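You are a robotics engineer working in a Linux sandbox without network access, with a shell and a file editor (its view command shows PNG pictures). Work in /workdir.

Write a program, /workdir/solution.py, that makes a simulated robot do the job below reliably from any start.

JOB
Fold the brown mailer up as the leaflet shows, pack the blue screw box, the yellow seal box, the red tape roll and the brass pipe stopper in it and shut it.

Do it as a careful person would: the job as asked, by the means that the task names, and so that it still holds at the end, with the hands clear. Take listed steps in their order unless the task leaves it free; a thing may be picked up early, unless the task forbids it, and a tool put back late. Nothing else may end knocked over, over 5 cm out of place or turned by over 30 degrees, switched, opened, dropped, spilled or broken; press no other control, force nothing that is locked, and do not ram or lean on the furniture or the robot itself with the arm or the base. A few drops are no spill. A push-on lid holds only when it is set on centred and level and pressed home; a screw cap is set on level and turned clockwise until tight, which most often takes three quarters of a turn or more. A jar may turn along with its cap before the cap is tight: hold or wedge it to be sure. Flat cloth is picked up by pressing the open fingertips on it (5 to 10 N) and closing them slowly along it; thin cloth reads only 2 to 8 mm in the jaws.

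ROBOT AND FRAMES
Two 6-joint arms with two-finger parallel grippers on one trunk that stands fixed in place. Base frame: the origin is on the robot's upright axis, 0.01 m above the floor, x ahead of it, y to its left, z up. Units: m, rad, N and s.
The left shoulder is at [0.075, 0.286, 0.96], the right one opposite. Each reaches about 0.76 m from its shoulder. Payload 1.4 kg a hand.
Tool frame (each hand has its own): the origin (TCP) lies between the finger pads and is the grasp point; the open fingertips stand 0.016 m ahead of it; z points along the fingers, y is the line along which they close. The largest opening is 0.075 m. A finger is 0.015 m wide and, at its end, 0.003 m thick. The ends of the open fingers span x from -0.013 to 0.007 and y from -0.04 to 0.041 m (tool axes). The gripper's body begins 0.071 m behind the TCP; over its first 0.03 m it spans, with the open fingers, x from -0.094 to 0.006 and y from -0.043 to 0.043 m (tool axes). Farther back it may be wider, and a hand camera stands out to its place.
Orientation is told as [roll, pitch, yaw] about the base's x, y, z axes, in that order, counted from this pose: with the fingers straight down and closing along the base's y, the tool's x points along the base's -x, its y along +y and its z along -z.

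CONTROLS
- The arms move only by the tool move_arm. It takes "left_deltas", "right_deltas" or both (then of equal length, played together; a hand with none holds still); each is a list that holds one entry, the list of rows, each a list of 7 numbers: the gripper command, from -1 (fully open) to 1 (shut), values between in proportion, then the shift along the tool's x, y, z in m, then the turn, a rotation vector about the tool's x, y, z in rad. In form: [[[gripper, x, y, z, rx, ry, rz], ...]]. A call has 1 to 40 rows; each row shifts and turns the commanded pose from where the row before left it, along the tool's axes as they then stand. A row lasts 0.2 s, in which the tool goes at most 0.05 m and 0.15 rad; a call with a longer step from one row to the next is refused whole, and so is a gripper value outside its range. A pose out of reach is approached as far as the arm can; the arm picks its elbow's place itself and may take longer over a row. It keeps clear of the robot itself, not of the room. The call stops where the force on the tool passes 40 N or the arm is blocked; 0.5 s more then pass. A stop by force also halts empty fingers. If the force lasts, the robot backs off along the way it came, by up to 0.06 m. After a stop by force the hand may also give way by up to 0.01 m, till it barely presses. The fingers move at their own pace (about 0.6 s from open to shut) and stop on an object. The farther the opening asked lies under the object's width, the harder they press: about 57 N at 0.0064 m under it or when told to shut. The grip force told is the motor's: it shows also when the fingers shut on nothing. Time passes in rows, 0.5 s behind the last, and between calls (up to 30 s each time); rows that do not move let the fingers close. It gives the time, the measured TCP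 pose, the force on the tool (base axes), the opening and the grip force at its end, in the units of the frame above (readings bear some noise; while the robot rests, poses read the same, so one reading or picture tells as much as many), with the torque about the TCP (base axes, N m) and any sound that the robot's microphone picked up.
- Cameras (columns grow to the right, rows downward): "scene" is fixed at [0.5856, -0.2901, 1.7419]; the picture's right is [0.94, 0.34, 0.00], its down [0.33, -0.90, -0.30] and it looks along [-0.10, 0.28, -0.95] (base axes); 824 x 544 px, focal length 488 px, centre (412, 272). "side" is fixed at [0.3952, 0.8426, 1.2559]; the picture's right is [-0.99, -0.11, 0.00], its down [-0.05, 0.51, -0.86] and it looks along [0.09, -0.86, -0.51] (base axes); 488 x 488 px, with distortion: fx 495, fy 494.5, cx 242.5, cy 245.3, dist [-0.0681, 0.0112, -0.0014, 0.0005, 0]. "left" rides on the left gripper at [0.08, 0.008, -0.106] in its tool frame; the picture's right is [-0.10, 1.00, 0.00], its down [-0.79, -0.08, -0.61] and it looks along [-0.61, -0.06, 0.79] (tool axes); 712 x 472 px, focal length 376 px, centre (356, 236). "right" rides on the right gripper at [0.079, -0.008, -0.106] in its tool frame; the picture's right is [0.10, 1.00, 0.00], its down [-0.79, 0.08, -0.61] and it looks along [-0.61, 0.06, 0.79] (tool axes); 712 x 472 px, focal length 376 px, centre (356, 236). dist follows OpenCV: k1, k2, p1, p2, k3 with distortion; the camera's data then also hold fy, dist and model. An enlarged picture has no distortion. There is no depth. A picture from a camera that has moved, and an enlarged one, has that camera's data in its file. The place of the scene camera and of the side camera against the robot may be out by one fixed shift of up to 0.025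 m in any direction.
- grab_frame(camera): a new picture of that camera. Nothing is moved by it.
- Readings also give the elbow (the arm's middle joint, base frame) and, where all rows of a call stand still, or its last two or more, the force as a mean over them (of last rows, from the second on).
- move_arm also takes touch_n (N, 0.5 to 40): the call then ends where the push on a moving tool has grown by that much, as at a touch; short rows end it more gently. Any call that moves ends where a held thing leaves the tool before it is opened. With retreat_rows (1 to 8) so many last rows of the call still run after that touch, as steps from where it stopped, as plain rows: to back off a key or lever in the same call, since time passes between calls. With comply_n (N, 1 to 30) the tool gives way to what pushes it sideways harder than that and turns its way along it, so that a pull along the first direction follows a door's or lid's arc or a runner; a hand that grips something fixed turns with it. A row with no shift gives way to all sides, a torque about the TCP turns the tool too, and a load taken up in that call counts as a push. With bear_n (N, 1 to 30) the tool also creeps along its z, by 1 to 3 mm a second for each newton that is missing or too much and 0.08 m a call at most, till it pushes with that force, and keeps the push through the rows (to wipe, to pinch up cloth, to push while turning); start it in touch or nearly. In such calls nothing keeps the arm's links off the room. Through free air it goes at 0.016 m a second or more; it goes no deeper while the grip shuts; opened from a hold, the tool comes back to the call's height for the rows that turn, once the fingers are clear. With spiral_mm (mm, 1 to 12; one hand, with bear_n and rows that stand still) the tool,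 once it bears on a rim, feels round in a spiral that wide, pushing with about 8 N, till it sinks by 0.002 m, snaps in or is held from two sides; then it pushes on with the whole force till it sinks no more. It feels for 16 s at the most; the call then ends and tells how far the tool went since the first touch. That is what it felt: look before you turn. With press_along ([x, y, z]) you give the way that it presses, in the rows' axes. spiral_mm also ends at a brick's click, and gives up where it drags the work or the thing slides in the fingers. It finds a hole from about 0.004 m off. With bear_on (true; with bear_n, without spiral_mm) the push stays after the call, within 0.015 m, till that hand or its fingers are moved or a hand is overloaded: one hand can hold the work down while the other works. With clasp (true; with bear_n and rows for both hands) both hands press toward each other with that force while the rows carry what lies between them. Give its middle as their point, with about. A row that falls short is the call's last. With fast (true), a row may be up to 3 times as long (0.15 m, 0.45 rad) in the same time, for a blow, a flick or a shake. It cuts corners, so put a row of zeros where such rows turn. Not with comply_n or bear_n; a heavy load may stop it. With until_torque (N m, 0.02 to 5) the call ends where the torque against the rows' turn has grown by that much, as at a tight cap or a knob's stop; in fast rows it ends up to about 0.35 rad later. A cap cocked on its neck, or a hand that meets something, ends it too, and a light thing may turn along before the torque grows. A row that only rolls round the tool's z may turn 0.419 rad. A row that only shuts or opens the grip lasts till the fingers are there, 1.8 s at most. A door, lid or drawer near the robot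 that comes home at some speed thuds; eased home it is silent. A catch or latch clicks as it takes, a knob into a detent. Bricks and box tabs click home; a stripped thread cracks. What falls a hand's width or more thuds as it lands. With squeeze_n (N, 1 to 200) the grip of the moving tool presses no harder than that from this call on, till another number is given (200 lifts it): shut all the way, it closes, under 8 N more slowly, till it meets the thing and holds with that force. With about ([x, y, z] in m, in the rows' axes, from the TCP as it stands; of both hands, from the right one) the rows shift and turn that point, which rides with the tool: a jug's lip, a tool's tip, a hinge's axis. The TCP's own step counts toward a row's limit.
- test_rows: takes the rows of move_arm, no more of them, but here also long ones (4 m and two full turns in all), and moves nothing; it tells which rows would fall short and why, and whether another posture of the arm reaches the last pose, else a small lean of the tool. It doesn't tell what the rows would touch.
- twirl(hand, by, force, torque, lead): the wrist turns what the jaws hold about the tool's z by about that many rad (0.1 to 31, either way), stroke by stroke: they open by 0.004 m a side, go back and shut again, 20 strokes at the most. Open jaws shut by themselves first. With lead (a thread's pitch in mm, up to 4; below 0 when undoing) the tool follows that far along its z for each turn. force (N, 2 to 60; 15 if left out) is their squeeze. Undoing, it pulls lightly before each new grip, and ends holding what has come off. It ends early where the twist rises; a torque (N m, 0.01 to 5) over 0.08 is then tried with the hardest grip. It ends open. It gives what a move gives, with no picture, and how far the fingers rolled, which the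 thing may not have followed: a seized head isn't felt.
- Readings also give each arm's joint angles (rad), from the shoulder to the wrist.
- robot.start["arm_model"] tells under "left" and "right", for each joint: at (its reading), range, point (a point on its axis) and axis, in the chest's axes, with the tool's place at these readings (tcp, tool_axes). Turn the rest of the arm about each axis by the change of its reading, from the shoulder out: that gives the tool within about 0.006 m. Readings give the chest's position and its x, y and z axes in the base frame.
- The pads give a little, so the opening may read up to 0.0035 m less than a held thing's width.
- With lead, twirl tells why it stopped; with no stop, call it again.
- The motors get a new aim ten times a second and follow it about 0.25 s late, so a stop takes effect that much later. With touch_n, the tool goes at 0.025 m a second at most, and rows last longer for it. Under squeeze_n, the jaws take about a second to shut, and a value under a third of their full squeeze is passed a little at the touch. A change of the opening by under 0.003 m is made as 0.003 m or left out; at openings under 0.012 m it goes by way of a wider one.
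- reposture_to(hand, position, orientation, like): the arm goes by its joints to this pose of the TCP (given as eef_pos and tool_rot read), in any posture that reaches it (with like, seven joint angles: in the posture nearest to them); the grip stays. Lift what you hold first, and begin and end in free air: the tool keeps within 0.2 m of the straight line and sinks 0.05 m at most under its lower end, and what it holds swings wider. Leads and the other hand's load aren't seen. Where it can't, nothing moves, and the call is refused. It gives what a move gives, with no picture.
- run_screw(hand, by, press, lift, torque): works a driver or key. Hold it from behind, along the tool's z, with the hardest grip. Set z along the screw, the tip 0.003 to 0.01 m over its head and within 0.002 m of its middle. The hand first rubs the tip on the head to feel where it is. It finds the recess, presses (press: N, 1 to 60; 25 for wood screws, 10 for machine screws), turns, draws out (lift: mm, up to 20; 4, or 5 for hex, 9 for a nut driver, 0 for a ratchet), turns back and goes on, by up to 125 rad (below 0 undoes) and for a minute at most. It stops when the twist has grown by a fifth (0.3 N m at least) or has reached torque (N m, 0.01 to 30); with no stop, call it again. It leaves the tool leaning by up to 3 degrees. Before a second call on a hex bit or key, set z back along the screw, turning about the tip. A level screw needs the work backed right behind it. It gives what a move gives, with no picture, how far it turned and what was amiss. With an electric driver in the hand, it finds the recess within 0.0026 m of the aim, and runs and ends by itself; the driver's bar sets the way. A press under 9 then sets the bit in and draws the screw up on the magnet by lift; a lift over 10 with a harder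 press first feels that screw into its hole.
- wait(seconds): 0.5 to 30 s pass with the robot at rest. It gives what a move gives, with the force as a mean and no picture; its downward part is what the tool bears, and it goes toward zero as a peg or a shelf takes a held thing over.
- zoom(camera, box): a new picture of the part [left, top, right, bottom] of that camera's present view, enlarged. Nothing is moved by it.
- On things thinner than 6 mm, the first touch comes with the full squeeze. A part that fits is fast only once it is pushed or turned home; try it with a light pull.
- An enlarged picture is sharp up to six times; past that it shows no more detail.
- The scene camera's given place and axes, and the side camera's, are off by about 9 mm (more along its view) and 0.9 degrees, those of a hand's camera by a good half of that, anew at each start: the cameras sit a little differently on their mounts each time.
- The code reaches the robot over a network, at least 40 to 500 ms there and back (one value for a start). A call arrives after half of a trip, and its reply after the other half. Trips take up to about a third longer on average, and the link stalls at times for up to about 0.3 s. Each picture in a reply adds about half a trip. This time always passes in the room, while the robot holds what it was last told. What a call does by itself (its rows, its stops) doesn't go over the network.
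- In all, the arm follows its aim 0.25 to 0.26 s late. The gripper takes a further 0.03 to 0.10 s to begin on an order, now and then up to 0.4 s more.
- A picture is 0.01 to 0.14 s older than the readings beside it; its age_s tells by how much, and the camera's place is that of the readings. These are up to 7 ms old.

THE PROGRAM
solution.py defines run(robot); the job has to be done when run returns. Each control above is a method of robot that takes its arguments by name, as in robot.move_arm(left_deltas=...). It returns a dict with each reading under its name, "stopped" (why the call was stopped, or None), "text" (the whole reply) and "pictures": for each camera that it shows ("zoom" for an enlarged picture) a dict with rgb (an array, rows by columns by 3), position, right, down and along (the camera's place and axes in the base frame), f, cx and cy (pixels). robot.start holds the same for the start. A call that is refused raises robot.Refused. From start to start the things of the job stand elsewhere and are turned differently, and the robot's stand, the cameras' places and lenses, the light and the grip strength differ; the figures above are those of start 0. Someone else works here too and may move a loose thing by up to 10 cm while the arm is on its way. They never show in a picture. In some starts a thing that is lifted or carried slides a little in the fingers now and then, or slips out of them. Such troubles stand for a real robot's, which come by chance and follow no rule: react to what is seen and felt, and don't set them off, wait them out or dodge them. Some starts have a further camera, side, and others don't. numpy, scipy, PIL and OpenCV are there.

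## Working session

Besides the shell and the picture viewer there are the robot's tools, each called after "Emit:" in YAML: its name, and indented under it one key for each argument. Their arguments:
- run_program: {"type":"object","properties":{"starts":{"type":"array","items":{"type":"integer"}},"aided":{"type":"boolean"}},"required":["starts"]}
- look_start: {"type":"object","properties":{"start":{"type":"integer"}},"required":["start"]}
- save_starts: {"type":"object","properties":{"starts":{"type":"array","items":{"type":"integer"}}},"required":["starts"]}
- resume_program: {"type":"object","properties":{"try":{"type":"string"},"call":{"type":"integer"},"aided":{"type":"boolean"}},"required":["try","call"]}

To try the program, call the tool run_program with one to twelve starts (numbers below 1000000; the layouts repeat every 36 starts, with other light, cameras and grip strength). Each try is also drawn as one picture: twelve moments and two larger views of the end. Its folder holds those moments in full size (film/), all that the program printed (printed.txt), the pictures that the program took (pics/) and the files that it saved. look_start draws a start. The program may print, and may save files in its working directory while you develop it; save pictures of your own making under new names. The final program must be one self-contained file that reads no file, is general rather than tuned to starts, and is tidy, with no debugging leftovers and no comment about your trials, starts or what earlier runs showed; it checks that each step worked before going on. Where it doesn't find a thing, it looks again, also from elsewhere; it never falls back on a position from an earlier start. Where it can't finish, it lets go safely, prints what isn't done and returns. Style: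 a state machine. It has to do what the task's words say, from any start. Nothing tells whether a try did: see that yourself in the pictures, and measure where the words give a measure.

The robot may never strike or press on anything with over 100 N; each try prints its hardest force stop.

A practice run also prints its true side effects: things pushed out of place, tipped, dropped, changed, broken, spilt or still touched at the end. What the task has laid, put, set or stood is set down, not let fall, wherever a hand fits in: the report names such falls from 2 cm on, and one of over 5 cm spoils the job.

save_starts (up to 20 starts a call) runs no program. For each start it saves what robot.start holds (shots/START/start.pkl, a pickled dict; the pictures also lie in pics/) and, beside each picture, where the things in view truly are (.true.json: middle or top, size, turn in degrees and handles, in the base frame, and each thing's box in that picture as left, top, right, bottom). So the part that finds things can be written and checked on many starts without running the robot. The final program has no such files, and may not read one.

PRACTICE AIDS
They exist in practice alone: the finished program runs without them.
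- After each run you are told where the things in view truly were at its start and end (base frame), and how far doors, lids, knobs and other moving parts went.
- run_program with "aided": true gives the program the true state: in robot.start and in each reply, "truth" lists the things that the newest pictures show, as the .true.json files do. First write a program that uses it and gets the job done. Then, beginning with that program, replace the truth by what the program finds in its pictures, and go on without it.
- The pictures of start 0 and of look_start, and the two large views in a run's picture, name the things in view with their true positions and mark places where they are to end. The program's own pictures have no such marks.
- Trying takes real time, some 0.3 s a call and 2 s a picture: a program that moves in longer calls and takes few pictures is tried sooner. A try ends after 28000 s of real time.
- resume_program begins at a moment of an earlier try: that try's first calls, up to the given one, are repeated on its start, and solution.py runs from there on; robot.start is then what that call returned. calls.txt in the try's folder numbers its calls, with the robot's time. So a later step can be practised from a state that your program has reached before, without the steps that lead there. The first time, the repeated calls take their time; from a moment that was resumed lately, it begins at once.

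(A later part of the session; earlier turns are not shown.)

```bash
cd /workdir && cat src/40_vision.py src/50_cell.py
```

```text
# ---------------------------------------------------------------- pictures

BROWN = .34     # log(red / blue) of the card beyond that of grey things


def camera_pose(picture):
    return axes(np.array(picture['position']) * 1000, picture['right'], picture['along'])


class View:
    """A picture with its camera and its colour features."""

    def __init__(self, picture, pose):
        self.pose, self.rgb = pose, np.asarray(picture['rgb'])
        self.focal = np.array([picture['f'], picture.get('fy') or picture['f']])
        self.centre = np.array([picture['cx'], picture['cy']])
        self.size = np.array(self.rgb.shape[1::-1])
        if picture.get('dist') is not None:
            lens = np.r_[np.c_[np.diag(self.focal), self.centre - .5], [Z]]
            self.rgb = cv2.undistort(self.rgb, lens, np.array(picture['dist'], float))
        red, green, blue = np.moveaxis(cv2.GaussianBlur(self.rgb.astype(np.float32), (0, 0), .7) + 3, -1, 0)
        self.light = np.log((red + green + blue) / 3)
        warm, fresh = np.log(red / blue), np.log(green / np.sqrt(red * blue))
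        sound = (green > 60) & (red < 250)
        counts = ndimage.gaussian_filter1d(np.histogram(warm[sound], 100, (-.2, .8))[0] * 1., 2) + 1
        grey = -.195 + .01 * np.argmax(np.sqrt(counts[:50]) + np.sqrt(counts[34:84]))
        self.warm, self.fresh = warm - np.float32(grey), fresh - np.median(fresh[sound])
        likely = (abs(self.fresh) < .1) & (self.warm < 2 * BROWN)
        self.card = np.clip(self.warm / BROWN, 0, 1) * likely
        self.brown = red - np.float32(np.exp(grey)) * blue
        self.seen = np.ones(red.shape, np.float32)

    def project(self, points, pose=None):
        local = apply(inv(self.pose if pose is None else pose), points)
        depth = local[..., 2]
        return self.centre + self.focal * local[..., :2] / np.maximum(depth, 1)[..., None], depth

    def rays(self, pixels):
        flat = (np.asarray(pixels, float) - self.centre) / self.focal
        return np.concatenate([flat, np.ones(flat.shape[:-1] + (1,))], -1) @ self.pose[:3, :3].T

    def on_plane(self, pixels, height):
        rays = self.rays(pixels)
        return self.pose[:3, 3] + rays * ((height - self.pose[2, 3]) / np.minimum(rays[..., 2:], -1e-3))

    @staticmethod
    def sample(image, pixels):
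        pixels = np.clip(pixels - .5, -9, 9999).astype(np.float32)
        return cv2.remap(image, pixels.reshape(len(pixels), -1, 2), None, cv2.INTER_LINEAR).reshape(pixels.shape[:-1])

    def hide_balls(self, centres, radii):
        for pixel, depth, radius in zip(*self.project(centres), radii):
            if depth > radius + 20:
                cv2.circle(self.seen, pixel.astype(int).tolist(), int(self.focal[0] * (radius + 14) / depth), 0, -1)

    def hide_hand(self, tool, width):
        blade = [(7, -1, 17), (-6, -1, 17), (7, 4, 17), (-6, 4, 17),
                 (7, -1, -66), (-80, -1, -66), (7, 26, -66), (-80, 26, -66)]
        body = list(product((9, -99), (-max(44, width / 2 + 26), max(44, width / 2 + 26)), (-63, -110)))
        for corners in [(np.array(blade) + [0, width / 2, 0]) * [1, k, 1] for k in (1, -1)] + [body]:
            hull = cv2.convexHull(self.project(apply(tool, corners))[0].astype(np.int32))
            cv2.fillPoly(self.seen, [hull], 0)
            cv2.polylines(self.seen, [hull], True, 0, 9)


def find_apex(view, near):
    """The pixel of the fingertip that points up the picture near this one."""
    left, top = int(near[0]) - 36, int(near[1]) - 36
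    patch = cv2.GaussianBlur(view.rgb[top:top + 84, left:left + 72, 0].astype(np.float32), (0, 0), .6)
    patch = cv2.resize(patch, None, fx=4, fy=4, interpolation=cv2.INTER_CUBIC)
    dark, bright = np.percentile(patch[-40:], 10), np.median(patch[:120])
    limit = dark + .4 * (bright - dark)
    for _ in range(3):
        labels, _ = ndimage.label(cv2.morphologyEx((patch < limit).astype(np.uint8), cv2.MORPH_OPEN,
                                                   cv2.getStructuringElement(cv2.MORPH_ELLIPSE, (13, 13))))
        counts = np.bincount(labels[-1], minlength=2)[1:]
        rows, columns = np.nonzero(labels == counts.argmax() + 1)
        if not counts.any() or rows.min() < 8:
            return None
        end = rows.min()
        crown = columns[rows < end + 14]
        middle = int(crown.mean())
        dark = np.median(patch[rows, columns][rows < end + 50])
        bright = np.median(patch[max(0, end - 24):end - 6, max(0, middle - 24):middle + 24])
        limit = (dark + bright) / 2
    if bright < 1.5 * dark or np.ptp(crown) > 44:
        return None
    return np.array([left + (crown.mean() + .5) / 4, top + np.sort(rows)[12] / 4])


def find_camera_place(view, mount):
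    """Where on the tool the hand's camera sits, by the tips of the open fingers."""
    tips = np.array([(6, -OPEN / 2 - 1.5, 15.5), (6, OPEN / 2 + 1.5, 15.5)])
    pixels = [find_apex(view, near) for near in view.project(tips, mount)[0]]
    if any(pixel is None for pixel in pixels):
        return None
    rays = view.rays(pixels) @ view.pose[:3, :3] @ mount[:3, :3].T
    lengths = np.linalg.lstsq(np.c_[-rays[0], rays[1]], tips[1] - tips[0], rcond=None)[0]
    return (tips - rays * lengths[:, None]).mean(0)


class Rims:
    """The rims of the mailer that a view should show: outlines, and cut edges in front of card."""

    def __init__(self, view, place, angles, only=None):
        frames, eye = place @ panel_frames(angles), view.pose[:3, 3]
        index = np.flatnonzero(np.isin(EDGE_PANEL, only)) if only else np.arange(len(EDGE_PANEL))
        own = frames[EDGE_PANEL[index]]
        middle, face = carried(own, EDGE_POINT[index]), own[:, :3, 2]
        out = carried(own, EDGE_OUT[index]) - own[:, :3, 3]
        raised = middle[:, 2] > place[2, 3] + 6
        bare = EDGE_CUT[index] & raised & (dot(out, unit(eye - middle)) > .3)
        lift = np.sign(dot(face, eye - middle)) * CARD / 2 * ~bare
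        points = middle + face * lift[:, None]
        pixel, depth = view.project(points)
        normal = unit((view.project(points + cross(face, out))[0] - pixel)[:, ::-1] * [-1, 1])
        normal *= np.sign(dot(normal, view.project(points + out)[0] - pixel))[:, None]
        shown = (depth > 30) & (view.sample(view.seen, pixel) > .9) & (first_hit(frames, eye, points) > 1 - 5 / depth)
        beside = normal * np.clip(2 * view.focal[0] / np.maximum(depth, 1), 2, 5)[:, None]
        outer, inner = (np.isfinite(first_hit(frames, eye, eye + view.rays(pixel + k * beside))) for k in (1, -2))
        outline = inner & ~outer
        keep = shown & (outline | bare)
        self.panel, self.flat = EDGE_PANEL[index][keep], (EDGE_POINT[index] + lift[:, None] * Z)[keep]
        self.pixel, self.normal, self.outline, self.depth = pixel[keep], normal[keep], outline[keep], depth[keep]

    def search(self, view, reach):
        """For each rim point how many pixels outward the picture shows it, and how clearly."""
        blur = max(1., reach / 10)
        steps = np.arange(-reach - 3 * blur - 4, reach + 3 * blur + 4.1, .5)
        line = self.pixel[:, None] + self.normal[:, None] * steps[:, None]
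        beside = 1.5 * self.normal[:, None, ::-1] * [-1, 1]

        def profile(image, sigma, order=0):
            values = sum(view.sample(image, line + k * beside) for k in (-1, 0, 1)) / 3
            return ndimage.gaussian_filter1d(values, 2 * sigma, 1, order) * (5 * sigma) ** order
        step = np.clip(-profile(view.card, blur + 1, 1), 0, 1)
        sharp = -profile(view.brown, blur, 1) / np.maximum(profile(view.brown, blur).max(1, keepdims=True), 8)
        groove = profile(view.light, max(blur, 2), 2) * profile(view.card, 5) * .8
        score = np.where(self.outline[:, None], np.minimum(3 * step, 1) * sharp, groove)
        score *= (profile(view.seen, blur + 1) > .97) * (abs(steps) <= reach)
        rows, best = np.arange(len(score)), (score * (1 - .4 * (steps / reach) ** 2)).argmax(1)
        before, peak, after = (score[rows, best + k] for k in (-1, 0, 1))
        fine = np.clip(.25 * (before - after) / np.minimum(before - 2 * peak + after, -1e-6), -.5, .5)
        return steps[best] + fine, peak * (before > 0) * (after > 0)


def find_mailer(view, place, angles, reach, turns):
    """The mailer's rough place on the table, up to reach away and turned by one of the turns."""
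    cell, half = 3, 120
    span = np.arange(-half - reach // cell, half + reach // cell + 1) * cell
    ground = apply(place, np.stack([*np.meshgrid(span, span), np.zeros((len(span),) * 2)], -1))
    pixels, depth = view.project(ground)
    shown = (np.clip(4 * view.sample(view.card, pixels) - 2, -1, 1) * view.sample(view.seen, pixels) * (depth > 30))
    inner = ground[reach // cell:, reach // cell:][:2 * half + 1, :2 * half + 1]
    shape = np.isfinite(first_hit(place @ panel_frames(angles), view.pose[:3, 3], inner.reshape(-1, 3)))
    shape = shape.reshape(inner.shape[:2]).astype(np.float32)
    found = []
    for angle in turns:
        turned = cv2.warpAffine(shape, cv2.getRotationMatrix2D((half, half), -float(angle), 1), shape.shape)
        scores = cv2.matchTemplate(shown.astype(np.float32), turned, cv2.TM_CCORR)
        away = span[half:len(span) - half]
        scores -= .5 * np.hypot(*np.meshgrid(away, away)) + abs(angle)
        row, column = np.unravel_index(scores.argmax(), scores.shape)
        found.append((scores.max(), away[column], away[row], 0, angle))
    return place @ level(*max(found)[1:])


def find_angle(view, place, angles, name, choices):
    """Of the choices, the fold angle at which the picture shows most of that panel's rims."""
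    scores = []
    for angle in choices:
        rims = Rims(view, place, {**angles, name: angle}, [NAMES.index(name)])
        scores.append((np.minimum(rims.search(view, 5)[1], .6) - .15).sum() if len(rims.panel) else 0)
    return choices[np.argmax(scores)], max(scores)


@dataclass
class Fit:
    place: np.ndarray
    angles: dict
    matched: np.ndarray     # rim points of each panel that the picture shows where they should be
    share: float            # of all rim points that it should show


def fit_mailer(view, place, angles, doubt, free=(), reaches=(14, 8, 4, 3, 3)):
    """Moves the mailer's place, within about doubt, and the free angles onto the picture's edges."""
    def state(v):
        return place @ from_vector(v), {**angles, **{n: angles.get(n, 0) + d for n, d in zip(loose, v[6:])}}
    loose = {**{name: 1 for name, angle in angles.items() if abs(angle) > 5}, **dict.fromkeys(free, 10)}
    spread = np.r_[doubt, list(loose.values())]
    v = np.zeros(len(spread))
    for reach in reaches:
        rims = Rims(view, *state(v))
        if len(rims.panel) < 10:
            return Fit(place, angles, np.zeros(len(NAMES)), 0)
        offset, clarity = rims.search(view, reach)
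        target = rims.pixel + rims.normal * offset[:, None]
        weight = (clarity > .25) * np.where(rims.outline, 1, .5)

        def misses(v):
            moved, folds = state(v)
            points = carried((moved @ panel_frames(folds))[rims.panel], rims.flat)
            return np.r_[dot(view.project(points)[0] - target, rims.normal) * weight, 2 * v / spread]

        def loss(squares):
            out = np.array([np.log1p(squares), 1 / (1 + squares), 0 * squares])
            out[0, -len(v):], out[1, -len(v):] = squares[-len(v):], 1
            return out
        v = least_squares(misses, v, loss=loss, f_scale=reach / 5, max_nfev=8).x
    good = (weight > 0) & (abs(misses(v)[:-len(v)]) < 1.5)
    return Fit(*state(v), np.bincount(rims.panel[good], minlength=len(NAMES)), good.mean())
# ---------------------------------------------------------------- moving and looking

def other(side):
    return SIDES[side == 'left']


class Cell:
    """The robot at the table, and what it knows about the mailer."""

    def __init__(self, robot):
        self.robot = robot
        self.arms = {side: Arm(side, robot.start) for side in SIDES}
        self.place = level(380, 0, 750, 0)      # the middle of the arms' reach: where the search begins
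        self.height = self.place[2, 3]
        self.angles = {}
        self.scene_error = np.eye(4)
        self.shots = []
        self.heard = ''

    def call(self, name, **arguments):
        reply = getattr(self.robot, name)(**arguments)
        for side, arm in self.arms.items():
            if side + '_eef_pos' in reply:
                arm.note(reply)
        return reply

    def send(self, orders, pace, spin, **options):
        """Plays lists of (pose, opening), one for each hand, with at most pace and spin to a row."""
        marks = {side: [(self.arms[side].order, None)] for side in orders}
        for k in range(max(map(len, orders.values()))):
            goals = {side: path[min(k, len(path) - 1)] for side, path in orders.items()}
            ways = [to_vector(inv(marks[side][-1][0]) @ goals[side][0]) for side in orders]
            count = int(max(max(norm(way[:3]) / pace, norm(way[3:]) / spin) for way in ways) - 1e-6) + 1
            for side, (pose, opening) in goals.items():
                marks[side] += [(between(marks[side][-1][0], pose, (i + 1) / count), opening) for i in range(count)]
        rows = {side + '_deltas': [[[float(np.clip(1 - 2 * opening / OPEN, -1, 1)),
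                                     *(to_vector(inv(last) @ pose) * np.repeat([.001, DEG], 3)).tolist()]
                                    for (last, _), (pose, opening) in zip(path, path[1:41])]]
                for side, path in marks.items()}
        reply = self.call('move_arm', **rows, **options)
        self.heard += str(reply.get('heard', ''))
        trouble = reply['stopped'] or 'out of reach' in reply['text'] and 'a pose was out of reach'
        eased = re.search(r'row (\d+).*left the tool', trouble or '')     # card that gives way feels like a loss
        done = int(eased[1]) if eased else 40
        rest = {side: path[done + 1:] or path[-1:] for side, path in marks.items()}
        for side, arm in self.arms.items():
            if side in marks:
                arm.order, arm.opening = marks[side][:done + 1][-1]
            if reply['stopped'] or trouble and side in marks:
                rest.setdefault(side, [(arm.order, arm.opening)])
                arm.order = arm.read
        if trouble and not eased:
            raise Setback(trouble)
        if eased or max(map(len, marks.values())) > done + 1:
            self.send(rest, pace, spin)

    def move(self, paths, pace=12, spin=6, squeeze=200):
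        """Takes each hand named in paths through its steps."""
        orders = {}
        for side, steps in paths.items():
            arm = self.arms[side]
            q = arm.aim(steps)[1]
            if arm.leeway(q).min() < .005 or self.room(side, q, steps[0].width, None) < 0:
                raise Setback(f'the {side} arm cannot make this move')
            orders[side] = [(pose, step.width) for pose, step in zip(arm.tool(q), steps)]
        self.send(orders, pace, spin, squeeze_n=squeeze)

    def sweep(self, side, steps=None):
        """Centres and radii of balls that cover an arm along these steps, or as it stands."""
        arm = self.arms[side]
        q = np.concatenate(arm.aim(steps)) if steps else arm.joints(np.array([arm.read, arm.order]))
        centres, radii = arm.balls(q, max(step.width for step in steps) if steps else arm.width)
        return centres.reshape(-1, 3), np.tile(radii, len(q))

    def room(self, side, q, width, beside):
        """The least distance of the arm, at these joint angles, from the trunk and from the balls beside it."""
        centres, radii = self.arms[side].balls(q, width)
        nearest = np.min([box_distance(centres, *box) for box in TRUNK], 0)
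        if beside:
            apart = cdist(centres.reshape(-1, 3), beside[0]) - beside[1]
            nearest = np.minimum(nearest, apart.min(1).reshape(nearest.shape) - 4)
        return (nearest - radii).min()

    def clearance(self, side, q, width, first=0, angles=None):
        """The least distance of the arm's balls, from the first on, from the table and the mailer."""
        centres, radii = self.arms[side].balls(q, width)
        frames = self.place @ panel_frames({**self.angles, **(angles or {})})
        nearest = np.minimum(card_distance(frames, centres), centres[..., 2] - self.place[2, 3])
        return (nearest - radii)[..., first:].min()

    def ease(self, side, steps, beside=None):
        """How comfortably a hand can make these steps, its fingers touching the work; below 0 it cannot."""
        arm, width = self.arms[side], max(step.width for step in steps)
        leeway = arm.leeway(arm.joints(np.array([step.pose for step in steps]))).min()
        if leeway < 0:
            return leeway - 1
        true, ordered = arm.aim(steps)
        both = np.r_[true, ordered]
        return min(arm.leeway(both).min(), self.room(side, both, width, beside) / 150,
                   *(self.clearance(side, q, step.width, BLADES, step.angles) / 50 for q, step in zip(true, steps)))

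    def travel(self, side, step):
        """Takes a hand through free air to a step."""
        arm = self.arms[side]
        start, end = arm.joints(arm.order), arm.aim([step])[1][0]
        width = max(arm.width, step.width)

        def free(q):
            return min(self.room(side, q, width, self.sweep(other(side))), arm.leeway(q).min() * 500,
                       self.clearance(side, q + arm.offset, width))

        def raised(q, height):
            pose = arm.tool(q)
            inward = unit((arm.shoulder - pose[:3, 3]) * [1, 1, 0]) * height * .3
            return np.clip(arm.joints(shift(*inward + height * Z) @ pose), arm.low + .05, arm.high - .05)
        need, chance = min(15, free(start) - 2, free(end) - 2), np.random.default_rng(0)
        routes = [[]] + [[raised(start, a), raised(end, b)]
                         for a, b in sorted(product((0, 50, 110, 180), repeat=2), key=sum)]
        routes += [[raised(start, 50), raised((start + end) / 2, 120) + chance.normal(0, .4, 6), raised(end, 50)]
                   for _ in range(60)]
        for route in routes:
            marks = [start, *route, end]
            path = np.concatenate([np.linspace(a, b, int(abs(b - a).max() / .09) + 2)[1:]
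                                   for a, b in zip(marks, marks[1:])])
            if free(path) >= need:
                self.send({side: [(pose, step.width) for pose in arm.tool(path)]}, 48, 8.4, squeeze_n=200)
                if norm(to_vector(inv(arm.order) @ arm.read) / np.repeat([8, 3], 3)) > 1:
                    arm.order = arm.read
                return
        raise Setback(f'the {side} arm finds no free way')

    def park(self, side):
        arm = self.arms[side]
        pose = level(150, 580 * arm.sign, 1000, 69 * arm.sign) @ turn(1, np.pi)
        if norm(arm.pose(False)[:3, 3] - pose[:3, 3]) > 40:
            self.travel(side, Step(pose, OPEN))

    def view(self, camera, box=None):
        """A new picture, with the parts that the robot hides marked."""
        reply = (self.call('grab_frame', camera=camera) if box is None else
                 self.call('zoom', camera=camera, box=[int(edge) for edge in box]))
        picture = reply['pictures'][camera if box is None else 'zoom']
        if camera in SIDES:
            arm = self.arms[camera]
            view = View(picture, arm.pose(False) @ arm.mount)
            view.hide_hand(arm.pose(False), arm.width)
        else:
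            view = View(picture, self.scene_error @ camera_pose(picture))
            corners = view.project(np.array(list(product(*zip(*TRUNK[0])))))[0]
            cv2.fillPoly(view.seen, [cv2.convexHull(corners[1::2].astype(np.int32))], 0)
        for side, arm in self.arms.items():
            if side != camera:
                view.hide_balls(*arm.balls(arm.joints(arm.pose(False)), arm.width))
        return view

    def overhead(self, point, radius):
        """An enlarged picture from the scene camera of what lies within radius of a point."""
        picture = self.robot.start['pictures']['scene']
        size = np.array(picture['rgb'].shape[1::-1])
        x, y, depth = apply(inv(self.scene_error @ camera_pose(picture)), point)
        half = size / size[1] * min(radius * picture['f'] / depth, size[1] / 2 - 1)
        middle = np.clip([picture['cx'], picture['cy']] + picture['f'] * np.array([x, y]) / depth, half, size - half)
        return self.view('scene', [*middle - half, *middle + half])

    def match(self, view, free=None, doubt=(10, 10, 1, .15, .15, 4)):
        """The best fit of the mailer to a view; free names panels and the angles that they may have."""
        flat, fits = level(*self.place[:2, 3], self.height, heading(self.place)), []
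        for reach, turns in ((0, [0]), (45, range(-12, 13, 2)), (150, range(-40, 41, 2))):
            place, angles = find_mailer(view, flat, self.angles, reach, turns) if reach else flat, dict(self.angles)
            if free:
                place = fit_mailer(view, place, angles, doubt, (), (14, 8, 4)).place
                for name, choices in free.items():
                    angles[name] = find_angle(view, place, angles, name, choices)[0]
            fits.append(fit_mailer(view, place, angles, doubt, list(free or ()), (14, 8, 4, 3, 3)[bool(free):]))
            if fits[-1].share > .75:
                break
        return max(fits, key=lambda fit: fit.share * fit.matched.sum() ** .5)

    def look(self, camera, free=None):
        """Brings the mailer's place, and the free angles, up to date; tells whether it was recognised."""
        view = self.view(camera) if camera in SIDES else self.overhead(apply(self.place, (0, 50, 0)), 260)
        fit = self.match(view, free)
        if fit.share < .55 or fit.matched.sum() < 40:
            return None
        self.place, self.angles = fit.place, fit.angles
        return fit

    def gauge(self, side, pose):
        """Takes one picture of the flat blank for the calibration of the arms."""
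        arm = self.arms[side]
        self.travel(side, Step(pose, OPEN))
        view = self.view(side)
        flat = level(*self.place[:3, 3], heading(self.place))
        fits = [fit_mailer(view, find_mailer(view, shift(z=rise) @ flat, {}, 75, range(-12, 13, 2)), {},
                           (20, 20, 20, 4, 4, 4), (), (30, 20, 14, 8, 4, 3, 3))
                for rise in ((0,) if any(shot[0] == side for shot in self.shots) else (-25, 0, 25))]
        fit = max(fits, key=lambda fit: fit.share)
        if fit.share > .7 and fit.matched.sum() > 80:
            self.shots.append((side, arm.joints(arm.read), inv(fit.place) @ view.pose,
                               find_camera_place(view, arm.drawn_mount)))
            self.calibrate()

    def calibrate(self):
        """Fits the joints' offsets, the cameras' mounts and the blank's place to the pictures taken."""
        for side, arm in self.arms.items():
            places = [shot[3] for shot in self.shots if shot[0] == side and shot[3] is not None]
            if places:
                arm.drawn_mount[:3, 3] = np.median(places, 0)
        rough, tips = level(*self.place[:3, 3], heading(self.place)), shift(6, 0, 15.5)

        def misses(v):
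            self.place, out = rough @ level(*v[30:]), [v[:30] / np.tile(np.repeat([3, .3, .4], [6, 6, 3]), 2)]
            for arm, part in zip(self.arms.values(), v[:30].reshape(2, 15)):
                arm.offset, arm.flex = part[:6] * DEG, FLEX * (1 + part[6:12])
                arm.mount = tips @ from_vector([0, 0, 0, *part[12:]]) @ inv(tips) @ arm.drawn_mount
                shots = [shot for shot in self.shots if shot[0] == arm.side]
                if shots:
                    q = np.array([shot[1] for shot in shots])
                    seen = self.place @ np.array([shot[2] for shot in shots]) @ inv(arm.mount)
                    out += [to_vector(d) / np.repeat([1, .3], 3) for d in inv(arm.tool(q + arm.sag(q))) @ seen]
            return np.concatenate(out)
        misses(least_squares(misses, np.zeros(34), loss='soft_l1', f_scale=2, max_nfev=12).x)
```

```bash
cd /workdir && cat src/60_hands.py
```

```text
# ---------------------------------------------------------------- what the hands do

FACE = CARD / 2 + .1    # of the card above its middle
HOVER = 60


@dataclass
class Jaws:
    """A hand that works across a crease: it closes in the x-z plane of a frame on the mailer."""
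    cell: Cell
    side: str
    local: np.ndarray
    flip: int       # the camera is on this side along the crease
    pitch: float    # the fingers point this far along the crease
    trim: np.ndarray = field(default_factory=lambda: np.zeros(3))
    ease: float = 0

    @property
    def frame(self):
        return self.cell.place @ self.local @ shift(*self.trim)

    @property
    def arm(self):
        return self.cell.arms[self.side]

    def __call__(self, tilt, width, finger, x, z, force=(0, 0), grip=None, y=0):
        """The step with the tip of the inner (-1) or outer (1) finger, or their middle (0), at x and z.

        With no tilt the fingers point along -z; a positive tilt turns them toward x.
        """
        down = np.array([sin(tilt), 0, -cos(tilt)])
        pose = axes(np.array([x, y, z]) - 5 * abs(sin(self.pitch)) * down,
                    self.flip * (Y * cos(self.pitch) - down * sin(self.pitch)),
                    down * cos(self.pitch) + Y * sin(self.pitch))
        at = self.arm.tip + Y * self.flip * finger * width / 2
        return Step(self.frame @ pose @ shift(*-at), width if grip is None else grip,
                    self.frame[:3, :3] @ [force[0], 0, force[1]], at)

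    def on_flap(self, angle, radius, push=0, grip=0, y=0):
        """The step with the fingers on both faces of the flap, this far from its crease."""
        return self(angle - 90, CARD, 0, radius * cos(angle), radius * sin(angle), (0, -push), grip, y)

    def palming(self, tilt, width, point, push):
        """The step with the edge of the palm pressing down on a point."""
        step = self(tilt, width, 0, 0, 0, (0, -push))
        return replace(step.moved(shift(*apply(self.frame, point) - apply(step.pose, PALM))), at=PALM)

    def palm(self):
        return apply(inv(self.frame) @ self.arm.pose(), PALM)

    def move(self, steps, **options):
        self.cell.move({self.side: steps}, **options)

    def tip(self, finger=0):
        return apply(inv(self.frame) @ self.arm.pose(), self.arm.tip + Y * self.flip * finger * self.arm.width / 2)

    def tilt(self):
        x, _, z = (inv(self.frame) @ self.arm.pose())[:3, 1] * self.flip
        return np.arctan2(z, x) / DEG

    def force(self):
        return -self.arm.force @ self.frame[:3, :3]

    def land(self, tilt, width, finger, x, z=FACE):
        """Sets the fingertips down on the work and corrects its height by what they find."""
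        self.move([self(tilt, width, finger, x, z + 6)])
        for _ in range(3):
            goal = self(tilt, width, finger, x, z - 1, (0, -7))
            self.move([self(tilt, width, finger, x, z), goal], pace=4)
            above = self.tip()[2] - apply(inv(self.frame) @ goal.pose, self.arm.tip)[2]
            self.trim[2] += np.clip(above - 1, -6, 6)
            if self.force()[2] < -5:
                return
        raise Setback('the fingertips find nothing to stand on')


class Hands(Cell):
    """The ways in which one hand, or both, work the card."""

    def options(self, frames, steps, sides=SIDES, pitches=range(-40, 41, 10), flips=(1, -1), beside=None):
        """The hands and their bearings, beginning with those that make the steps most comfortably."""
        rated = []
        for side, local, flip, pitch in product(sides, frames, flips, pitches):
            jaws = Jaws(self, side, local, flip, pitch)
            jaws.ease = self.ease(side, steps(jaws), beside)
            rated.append(jaws)
        return sorted(rated, key=lambda jaws: abs(jaws.pitch - np.mean(pitches)) / 600
                      - min(jaws.ease, .2) - jaws.ease / 100)

    def choose(self, frames, steps, **choices):
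        """The best hand for steps that it makes alone; the other one goes out of its way."""
        jaws = self.options(frames, steps, **choices)[0]
        if jaws.ease < 0:
            raise Setback('no hand reaches the work')
        self.park(other(jaws.side))
        return jaws

    def choose_pair(self, frames, steps, spots, push=22, **choices):
        """The best hand for the steps; the other one presses the blank to the table at one of the spots."""
        def pressing(jaws):
            return [jaws(0, 60, 0, 0, 85), jaws(0, 60, 0, 0, FACE, (0, -push)).folding(work[-1].angles)]
        pairs, workers = [(-1, None, None)], self.options(frames, steps, **choices)
        for rank, jaws in enumerate(workers):
            if jaws.ease < 0 or sum(better.side == jaws.side for better in workers[:rank]) > 3:
                continue
            work = steps(jaws)
            holder = self.options([level(*spot, 0, yaw) for spot, yaw in product(spots, range(0, 180, 45))], pressing,
                                  [other(jaws.side)], range(-40, 41, 20), beside=self.sweep(jaws.side, work))[0]
            pairs.append((min(jaws.ease, holder.ease), jaws, holder))
            if pairs[-1][0] > .1:
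                break
        ease, jaws, holder = max(pairs, key=lambda pair: pair[0])
        if ease < 0:
            raise Setback('the hands do not reach the work together')
        self.park(jaws.side)
        self.travel(holder.side, pressing(holder)[0])
        holder.land(0, 60, 0, 0)
        holder.move(pressing(holder)[1:])
        return jaws, holder

    def withdraw(self, side):
        """Eases a hand that presses on something, and lifts it off."""
        arm = self.arms[side]
        pose = arm.pose()
        inward = unit((arm.shoulder - pose[:3, 3]) * [1, 1, 0])
        ways = [[Step(shift(*way * far) @ pose, arm.width) for far in (2, 40, 80)]
                for way in (Z, -pose[:3, 2], Z + .4 * inward, Z + .4 * X)]
        self.move({side: max(ways, key=lambda steps: min(.05, self.ease(side, steps[1:], self.sweep(other(side)))))},
                  pace=20)

    def along(self, step, name, angles):
        """The step moved along with a panel as the folds go on to these angles."""
        angles = {**step.angles, **angles}
        before, after = (self.place @ panel_frames({**self.angles, **folds})[NAMES.index(name)]
                         for folds in (step.angles, angles))
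        return step.moved(after @ inv(before)).folding(angles)

    def feel_tips(self, side):
        """Learns by touching the base how far the fingertips stand out."""
        jaws = self.choose([level(0, 0, 0, yaw) for yaw in (0, 90)], lambda jaws: [jaws(0, 30, 0, 0, z) for z in (0, 60)],
                           sides=[side], pitches=range(-30, 31, 15))
        self.travel(side, jaws(0, 30, 0, 0, 40))
        jaws.land(0, 30, 0, 0)
        jaws.arm.tip, jaws.trim = jaws.arm.tip + jaws.trim, np.zeros(3)
        jaws.move([jaws(0, 30, 0, 0, z) for z in (5, HOVER)], pace=20)

    def slide(self, goal):
        """Drags the blank over the table with a fingertip of each hand, as far toward the goal as they reach."""
        def dragging(jaws):
            first = jaws(0, 10, 0, 0, FACE)
            track = [apply(between(self.place, goal, part) @ jaws.local, (0, 0, 0)) for part in np.linspace(0, 1, 5)]
            return [first.back(70, 10)] + [
                replace(first.moved(shift(*point - track[0])), force=5 * unit(point - last) - 14 * Z)
                for last, point in zip(track[:1] + track, track)]
        frames = panel_frames(self.angles)
        spots = [spot for spot in np.array([(130, 0), (-130, 0), (60, 0), (-60, 0), (50, -90), (-50, -90),
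                                            (40, 90), (-40, 90), (60, 175), (-60, 175)])
                 if frames[panel_at(spot)][2, 2] > .999]
        for share in (1, .6, .6, .6):
            goal = between(self.place, goal, share)
            able = [[jaws for spot in spots
                     for jaws in self.options([level(*spot, 0, 90 - heading(self.place) - 30 * SIGN[side])], dragging,
                                              [side], (-20, 0, 20), [1])[:1] if jaws.ease > .05] for side in SIDES]
            pairs = [(min(norm(left.local[:2, 3] - right.local[:2, 3]) / 1000, left.ease,
                          self.ease('right', dragging(right), self.sweep('left', dragging(left)))), left, right)
                     for left, right in product(*able)]
            ease, *hands = max(pairs, key=lambda pair: pair[0], default=[0])
            if ease > .1:
                break
        else:
            raise Setback('the hands cannot drag the blank')
        self.p('slide', share, ease, *[(jaws.local[:2, 3], jaws.pitch) for jaws in hands])
        self.park('right')
        for jaws in hands:
            self.travel(jaws.side, dragging(jaws)[0])
            jaws.land(0, 10, 0, 0)
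        self.move({jaws.side: dragging(jaws)[1:] for jaws in hands}, pace=10)
        self.place = goal
        for side in SIDES:
            self.withdraw(side)
        self.look('left')

    def tow(self, goal):
        """Draws the mailer over the table to the goal by its standing front wall."""
        def steps(jaws):
            over, beside, held = (jaws.on_flap(self.angles['front wall'], radius, 0, grip)
                                  for radius, grip in ((95, 50), (40, 44), (40, 0)))
            ways = [between(self.place, goal, part) @ inv(self.place) for part in np.linspace(0, 1, 6)]
            return [over, beside, *(held.moved(way) for way in ways), beside.moved(ways[-1]), over.moved(ways[-1])]
        jaws = self.choose(grips('front wall'), steps, pitches=range(-20, 21, 10))
        path = steps(jaws)
        self.travel(jaws.side, path[0])
        jaws.move(path[1:2])
        jaws.move(path[2:3] * 3)
        self.expect_card(jaws)
        jaws.move(path[3:-2] + path[-3:-2] * 2 + path[-2:-1] * 2 + path[-1:])
        self.place = goal

    def lift(self, name):
        """Stands on the parent with one finger, catches the flap's edge with the other and tips it up."""
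        length, top = span(name), 48
        press, squeeze = (20, 10) if 'ear' in name else (23, 14) if 'inner' in name else (25, 18)
        width = min(OPEN, length + 16)
        inner, flat = (length - width) * .58, -CARD / width / DEG
        jaws = self.choose(grips(name), lambda jaws: [jaws(0, OPEN, -1, inner, HOVER)] + [
            jaws(tilt, length, -1, 0, FACE, (0, -press)) for tilt in (0, top)], pitches=range(-30, 31, 10))
        self.travel(jaws.side, jaws(0, OPEN, -1, inner, HOVER))
        self.look(jaws.side)
        tilt = flat - .8
        jaws.land(tilt, width, -1, inner)
        for _ in range(3):
            jaws.move([jaws(tilt, width, -1, inner, FACE, (0, -press))], pace=8)
            jaws.trim[2] -= np.clip((jaws.force()[2] + press) / 3.5, -3, 3)
            if abs(jaws.tilt() - flat) < .8:
                break
            tilt -= np.clip(jaws.tilt() - flat, -1, 1)
        jaws.move([jaws(tilt + more, length - inner, -1, inner, FACE, (0, -press), length + 2)
                   for more in (0, 0, .3, .6)], squeeze=squeeze)
        width = jaws.arm.width
        jaws.move([jaws(top * part, width + (length - 3 - width) * part, -1, inner + (width - length) * part,
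                        FACE + part, (-.2 * squeeze * sin(top * part), -press), 0)
                   for part in np.r_[-.02, np.linspace(.02, 1, 12)]], squeeze=squeeze)
        width, inner, rest = jaws.arm.width, jaws.tip(-1)[0] - 1, rest_after(top) - 2
        if width > length - 12:
            back = [jaws(top + (rest - top) * part, width + (length + 3 - width) * part, -1, inner, FACE + 1,
                         (0, -press + (press - 3) * part)) for part in np.linspace(0, 1, 5)]
            back += [jaws(rest, length + 6, -1, inner - 1, 4), jaws(rest / 2, OPEN, -1, inner - 7, 10)]
        else:
            back = [jaws(jaws.tilt(), width, -1, inner, 20)]
        jaws.move(back + [jaws(0, OPEN, -1, -10, HOVER + 10)])
        self.look(jaws.side, {name: range(0, 50, 4)})

    def pinching(self, jaws, name, tilt, depth=20, spare=7):
        """The steps that straddle a raised flap, and those that close on it, which turns it to 90 + tilt."""
        length, start = span(name), self.angles[name]
        depth = min(depth, (length * sin(start) - 1 - spare * abs(sin(tilt))) / cos(tilt))

        def closing(angle, push, more=None, deep=depth):
            width = min(OPEN, depth * np.tan((90 + tilt - angle) * DEG) + CARD)
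            return jaws(tilt, width, 1, length * cos(angle) + deep * sin(tilt) + FACE,
                        length * sin(angle) - deep * cos(tilt), (0, -push),
                        min(OPEN, width + more) if more else 0).folding({name: angle})
        return ([closing(start, 0, 2 * spare + 10, -20), closing(start, 0, 2 * spare)],
                [closing(start, 0)] * 3 + [closing(start + (90 + tilt - start) * part ** 1.5, 3)
                                           for part in np.linspace(.2, 1, 8)])

    def pinch(self, jaws, name, tilt):
        """Takes a raised flap by its faces; gives the grip's distance from the crease."""
        straddle, close = self.pinching(jaws, name, tilt)
        self.travel(jaws.side, straddle[0])
        jaws.move(straddle[1:])
        jaws.move(close, squeeze=25)
        jaws.move(close[-1:] * 2)
        self.expect_card(jaws)
        return jaws.tip()[2] / cos(tilt) - 5 * abs(sin(jaws.pitch))

    @staticmethod
    def expect_card(jaws):
        if not 1 < jaws.arm.width < 6:
            raise Setback('the card is not between the fingers')

    def bend(self, name, top):
        """Pinches a raised flap whose parent lies on the table, turns it over and presses it down to top."""
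        length, rest = span(name), rest_after(top)

        def pressing(jaws, angle, tilt, width, radius, share=1):
            """The outer fingertip stands on the flap's back."""
            along, back = np.array([cos(angle), sin(angle)]), np.array([sin(angle), -cos(angle)])
            force = -(back + .8 * sin(angle) * along) * share * moment(name, angle) / radius
            return jaws(tilt, width, 1, *radius * along + FACE * back, force).folding({name: angle})

        def onward(jaws, radius):
            path = [jaws.on_flap(angle, radius, 5).folding({name: angle}) for angle in np.linspace(90 + tilt, turned, 10)]
            if turned >= top:
                return path + [jaws.on_flap(angle, radius + out, 0, grip).folding({name: angle}) for angle, out, grip in (
                    (top - 20, 0, 0), (max(85, rest + 15), 0, 0), (90, 0, 30), (90, 0, 60), (90, 45, OPEN))]
            path += [pressing(jaws, *part, radius) for part in np.linspace((turned, turned - 98, 13), (top, 8, 30), 14)]
            return path + [pressing(jaws, angle, 8, width, radius, share) for angle, width, share in
                           np.linspace((top, 30, 1), (rest, 45, 0), 7)[[0, 0, *range(7)]]] + [jaws(0, OPEN, 0, 0, length + 25)]

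        def steps(jaws):
            straddle, close = self.pinching(jaws, name, tilt)
            return straddle + close[-1:] + onward(jaws, length - 18)[::3]
        for turned, tilt in product(np.minimum([150, 140, 130], top), np.maximum([-25, -12, 0], self.angles[name] - 90)):
            if self.options(grips(name), steps)[0].ease > .08:
                break
        jaws = self.choose(grips(name), steps)
        self.p('turned', turned, tilt)
        jaws.move(onward(jaws, self.pinch(jaws, name, tilt)), pace=8)
        self.angles[name] = rest
        self.look(jaws.side, {name: range(16, 112, 4)})

    def swing_ear(self, name, top=160):
        """Takes an ear of the standing front wall from above and turns it about its upright crease."""
        down = SIGN[name.split()[0]]

        def at(jaws, angle, height=38, grip=0):
            return jaws.on_flap(angle, 33, 0, grip, down * (23.5 - height)).folding({name: angle})

        def steps(jaws):
            start = max(22, self.angles.get(name, 0))
            swung = [self.along(at(jaws, angle), name, {'front wall': 88}) for angle in np.linspace(start, top, 8)]
            straddle = [jaws(start - 90, CARD, 0, 33, 34 * sin(self.angles[name]), grip=50, y=down * (23.5 - height))
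                        for height in (90, 38)]
            return [*straddle, at(jaws, start), *swung]
        jaws, holder = self.choose_pair([crease(name, self.angles)], steps,
                                        [(-down * 45, 5), (-down * 90, 5), (-down * 125, 5)],
                                        pitches=range(down * 60, down * 121, down * 15))
        self.travel(jaws.side, steps(jaws)[0])
        self.look(jaws.side)
        jaws.move(steps(jaws)[1:2])
        jaws.move(steps(jaws)[2:3] * 3)
        self.expect_card(jaws)
        jaws.move(steps(jaws)[3:])
        rest = rest_after(top)
        jaws.move([at(jaws, angle) for angle in np.linspace(top, rest, 5)[1:]]
                  + [at(jaws, rest, grip=30)] * 2 + [at(jaws, rest, 100, OPEN)])
        self.angles[name] = rest
        self.look(jaws.side, {name: range(0, 104, 4), 'front wall': range(76, 101, 4)})
        self.withdraw(holder.side)

    def clinch_ear(self, name):
        """Pushes a front ear on with the edge of one finger and squeezes it flat against the front wall."""
        sign = SIGN[name.split()[0]]

        def steps(jaws):
            lead = 22 * np.tan((42 - abs(jaws.pitch)) * DEG)        # of the finger's slanting edge at the ear's top
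            return [jaws(0, width, -1, x, z, y=sign * (y + lead)) for width, x, y, z in (
                (52, -30, 120, 90), (52, -30, 120, 40), (52, -30, 82, 40), (28, -28, 78, 40), (24, -24, 68, 40),
                (14, -14, 58, 40), *[(0, -4, 56, 40)] * 3, (14, -14, 58, 42), (30, -30, 66, 44),
                (32, -32, 108, 46), (50, -32, 108, 90))]
        jaws, holder = self.choose_pair([crease('front wall')], steps, [(-sign * x, 5) for x in (45, 90, 125)],
                                        pitches=[-sign * pitch for pitch in (5, 15, 25, 35)], flips=[sign])
        path = steps(jaws)
        self.travel(jaws.side, path[0])
        jaws.move(path[1:8], pace=8, squeeze=20)
        self.see('clinched', (sign * 60, -40, 30), 130)
        jaws.move(path[8:])
        self.angles[name] = 92
        self.see('after', (sign * 60, -40, 30), 130)
        self.withdraw(holder.side)

    def raise_side(self, side, holder=None):
        """Takes a side flap by its standing inner wall and creases its outer wall."""
        inner, outer = f'{side} inner wall', f'{side} outer wall'
        tilt = max(-25, self.angles[inner] - 90)

        def raised(jaws, angle, force):
            step = self.along(self.pinching(jaws, inner, tilt)[1][-1], inner,
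                              {outer: angle, inner: 90 + tilt + (-80 - tilt) * angle / 90})
            return replace(step, force=jaws.frame[:3, :3] @ [-sin(angle), 0, cos(angle)] * force)

        def steps(jaws):
            return self.pinching(jaws, inner, tilt)[0] + [raised(jaws, angle, 1 + angle / 45) for angle in range(15, 91, 15)]
        if holder:
            jaws = self.options(grips(inner), steps, [other(holder)], beside=self.sweep(holder))[0]
            self.p('raise', jaws.flip, jaws.pitch, jaws.ease)
            holder = None
        else:
            jaws, holder = self.choose_pair(grips(inner), steps, [(-SIGN[side] * x, 5) for x in (25, 50)])
        self.pinch(jaws, inner, tilt)
        jaws.move(steps(jaws)[2:], pace=8)
        self.see('raised', (0, 0, 0), 160)
        last = raised(jaws, 45, 0)
        jaws.move([raised(jaws, 68, 2), last] + [replace(last, width=40)] * 2 + [last.back(45, OPEN)])
        self.angles[outer] = 45
        self.look(jaws.side, {outer: range(0, 64, 4), inner: range(16, 64, 4)})
        if holder:
            self.withdraw(holder.side)

    def raise_back(self, side, hold):
        """Turns the back wall upright by its ear on this side, and holds it there or lets it spring back."""
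        ear, sign, start = f'{side} back ear', SIGN[side], self.angles.get('back wall', 0)

        def at(jaws, angle, grip=0, push=0):
            step = jaws(0, CARD, 0, 0, 24, grip=grip, y=sign * 5).folding({ear: 90})
            return replace(self.along(step, 'back wall', {'back wall': angle}), force=-push * Z)

        def over(jaws, angle):
            return at(replace(jaws, pitch=sign * (15 - angle)), angle).back(55, 60)

        def steps(jaws):
            return [over(jaws, start), at(jaws, start, 44), at(jaws, start),
                    *(at(jaws, angle, 0, 8) for angle in np.linspace(start, 91, 8))]
        jaws = self.choose([crease(ear, self.angles)], steps, sides=[side], pitches=[-sign * k for k in range(31, 48, 4)])
        self.travel(side, steps(jaws)[0])
        jaws.move(steps(jaws)[1:2])
        jaws.move(steps(jaws)[2:3] * 3)
        self.expect_card(jaws)
        jaws.move(steps(jaws)[3:])
        self.see('up', (0, 0, 0), 160)
        if hold:
            jaws.move([at(jaws, 91, 0, 18)])
            self.angles.update({ear: 90, 'back wall': 90})
            return jaws
        rest = rest_after(90)
        jaws.move([at(jaws, angle, 0, 3) for angle in np.linspace(90, rest, 4)]
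                  + [at(jaws, rest, 40)] * 2 + [over(jaws, rest)])
        self.angles['back wall'] = rest
        self.look(side, {'back wall': range(0, 60, 4)})

    def roll(self, side):
        """Rolls a creased side flap over the ears between the open fingers and presses its tabs home with the palm."""
        outer, top, inner = (f'{side} {part}' for part in ('outer wall', 'wall top', 'inner wall'))

        def folded(jaws, angle, radius, tilt):
            """The inner wall lies at this angle to the table."""
            x, z = -7 + radius * cos(angle) + FACE * sin(angle), 67 + radius * sin(angle) - FACE * cos(angle)
            return jaws(tilt, (FACE - x) / cos(tilt), -1, x, z, (-4, -4)).folding(
                {outer: 90, top: (angle - 90) / 2, inner: (angle - 90) / 2})

        def steps(jaws):
            return [jaws(-40, OPEN, -1, 90, 90),
                    jaws(-40, OPEN, -1, 40, 88, (-2, 0)).folding({outer: 60, inner: 40}),
                    jaws(-40, OPEN, -1, -5, 84, (-3, -2)).folding({outer: 75, top: 20, inner: 50}),
                    jaws(-40, 50, -1, -18, 76, (-4, -4)).folding({outer: 85, top: 30, inner: 55}),
                    *(folded(jaws, *stage) for stage in ((190, 16, -40), (210, 19, -40), (230, 24, -36), (240, 34, -26),
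                                                         (250, 42, -14), (260, 44, -7), (270, 45, -3)))]
        jaws = self.options([crease(outer, along=SIGN[side] * 30)], steps, [side],
                            [SIGN[side] * pitch for pitch in (39, 42, 45)], beside=self.sweep(other(side)))[0]
        self.p('roll', jaws.flip, jaws.pitch, jaws.ease)
        path = steps(jaws)
        self.travel(side, path[0])
        self.heard = ''
        for a, b in ((1, 4), (4, 8), (8, 11)):
            jaws.move(path[a:b], pace=6, spin=3)
            self.see('roll', (SIGN[side] * 60, 0, 30), 130)
        self.angles.update(path[-1].angles)
        for _ in range(4):      # the tabs ride up on the base only while the fingers ease off
            if jaws.arm.width < 12.5:
                break
            jaws.move([jaws(2, jaws.arm.width + 7, 1, FACE + 2, 24)] * 2 + [jaws(-6, 9, 1, FACE, 25, (-3, 0))] * 3)
            self.see('pump', (SIGN[side] * 60, 0, 30), 130)
        palm = jaws.palm()
        jaws.move([jaws.palming(0, 10, (-3.5, palm[1], z), push) for z, push in ((76, 4), (70, 10))], pace=5, spin=3)
        palm = jaws.palm()
        self.see(f'land {palm}', (SIGN[side] * 60, 0, 30), 130)
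        for push, width in ((24, 15), (28, 15), (30, 18), (30, 13)):
            jaws.move([jaws.palming(0, 10, palm, 20)] + [jaws.palming(0, width, palm, 20)] * 2
                      + [jaws.palming(2, width, palm - [1, 0, 1], push)] * 2
                      + [jaws.palming(0, 9, palm - [1, 0, 1], push)] * 3)
            self.see(f'press {jaws.palm()}', (SIGN[side] * 60, 0, 30), 130)
            if self.heard.count('click') >= 2:
                break
        else:
            raise Setback('the tabs did not click home')
        jaws.move([jaws.palming(0, 0, palm, 15)])
        return jaws

    def fold_wings(self):
        """Takes a wing of the standing lid in each hand, turns both in and draws the lid down till the walls hold them."""
        start = self.angles.get('lid', 0)

        def steps(jaws):
            name, sign = f'{jaws.side} wing', SIGN[jaws.side]
            flat = self.angles.get(name, 0)

            def at(angle, radius=32, grip=0, lid=start):
                step = replace(jaws, pitch=jaws.pitch - sign * max(0, lid - 15)).on_flap(angle, radius, 0, grip, sign * 5)
                return replace(self.along(step.folding({name: angle}), name, {'lid': lid}), force=-5 * Z * (lid > start))
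            last = at(90, lid=40)
            return [at(flat, 95, 60), at(flat, 32, 40), *[at(flat)] * 3, *map(at, np.linspace(flat, 90, 9)[1:]),
                    *(at(90, lid=lid) for lid in np.linspace(start, 40, 7)[1:]),
                    *(last.back(far, 20) for far in (0, 0, 36)),
                    last.back(36, 20).moved(shift(*self.place[:3, :3] @ [sign * 70, 0, 0]))]
        hands = [self.options([crease(f'{side} wing', self.angles)], steps, [side],
                              [-SIGN[side] * pitch for pitch in (30, 35, 40)])[0] for side in SIDES]
        paths = {jaws.side: steps(jaws) for jaws in hands}
        self.p('wings', [(jaws.flip, jaws.pitch, jaws.ease) for jaws in hands],
               min(self.room('right',self.arms['right'].aim([b])[1],b.width,self.sweep('left', [a])) for a, b in zip(*paths.values())))
        for side in SIDES:
            self.travel(side, paths[side][0])
        self.move({side: path[1:5] for side, path in paths.items()})
        for jaws in hands:
            self.expect_card(jaws)
        self.move({side: path[5:13] for side, path in paths.items()}, pace=8)
        self.see('turned', (0, 0, 80), 160)
        self.move({side: path[13:19] for side, path in paths.items()}, pace=6)
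        self.see('drawn', (0, 0, 80), 160)
        self.move({side: path[19:] for side, path in paths.items()})
        self.angles.update({'left wing': 88, 'right wing': 88, 'lid': 36})

    def shut_lid(self):
        """Folds the tuck in between the open fingers, leads it behind the front wall and presses the lid down."""
        start, folded = self.angles['lid'], self.angles['tuck']

        def on_panel(corner, angle, along):
            return corner + along * np.array([-sin(angle), cos(angle)]) + FACE * np.array([cos(angle), sin(angle)])

        def astride(jaws, lid, tuck, radius):
            corner = hinge + span('lid') * np.array([-sin(lid), cos(lid)])
            tilt = max(0, lid + tuck / 2 - 97)
            width = (radius * sin(tuck) + CARD) / cos(lid - tilt) + max(0, 100 - tuck) / 3
            return jaws(tilt, width, -1, *on_panel(corner, lid + tuck, radius), (0, -2)).folding({'lid': lid, 'tuck': tuck})

        def pressing(jaws, lid, tilt, width, push):
            return jaws(tilt, width, 1, *on_panel(hinge, lid, span('lid') - 28), (0, -push)).folding({'lid': lid, 'tuck': 95})

        def steps(jaws):
            first = astride(jaws, start, folded, 34)
            return [first.back(30, first.width),
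                    *(astride(jaws, *stage) for stage in np.linspace((start, folded, 34), (45, 122, 28), 8)),
                    *(astride(jaws, lid, 122, 28) for lid in np.linspace(50, 71, 5)),
                    pressing(jaws, 71, 28, 48, 2), pressing(jaws, 72, 10, OPEN, 2),
                    *(pressing(jaws, lid, 10, OPEN, 6) for lid in np.linspace(75, 91, 5))]
        hinge = np.array([0, span('back wall')])
        jaws = self.choose([crease('back wall', along=along) for along in (-25, 0, 25)], steps, pitches=range(-20, 21, 10))
        path = steps(jaws)
        self.travel(jaws.side, path[0])
        for a, b in ((1, 9), (9, 14), (14, 16), (16, 21)):
            jaws.move(path[a:b], pace=6, spin=3)
            self.see('shut', (0, 0, 80), 160)
        self.angles.update({'lid': 90, 'tuck': 90})
        self.withdraw(jaws.side)


def grips(name):
    """Where along its crease a flap can be taken: the front wall has a notch in its middle."""
    return [crease(name, along=along) for along in {'front wall': (-35, 35), 'tuck': (-35, 0, 35)}.get(name, [0])]
```

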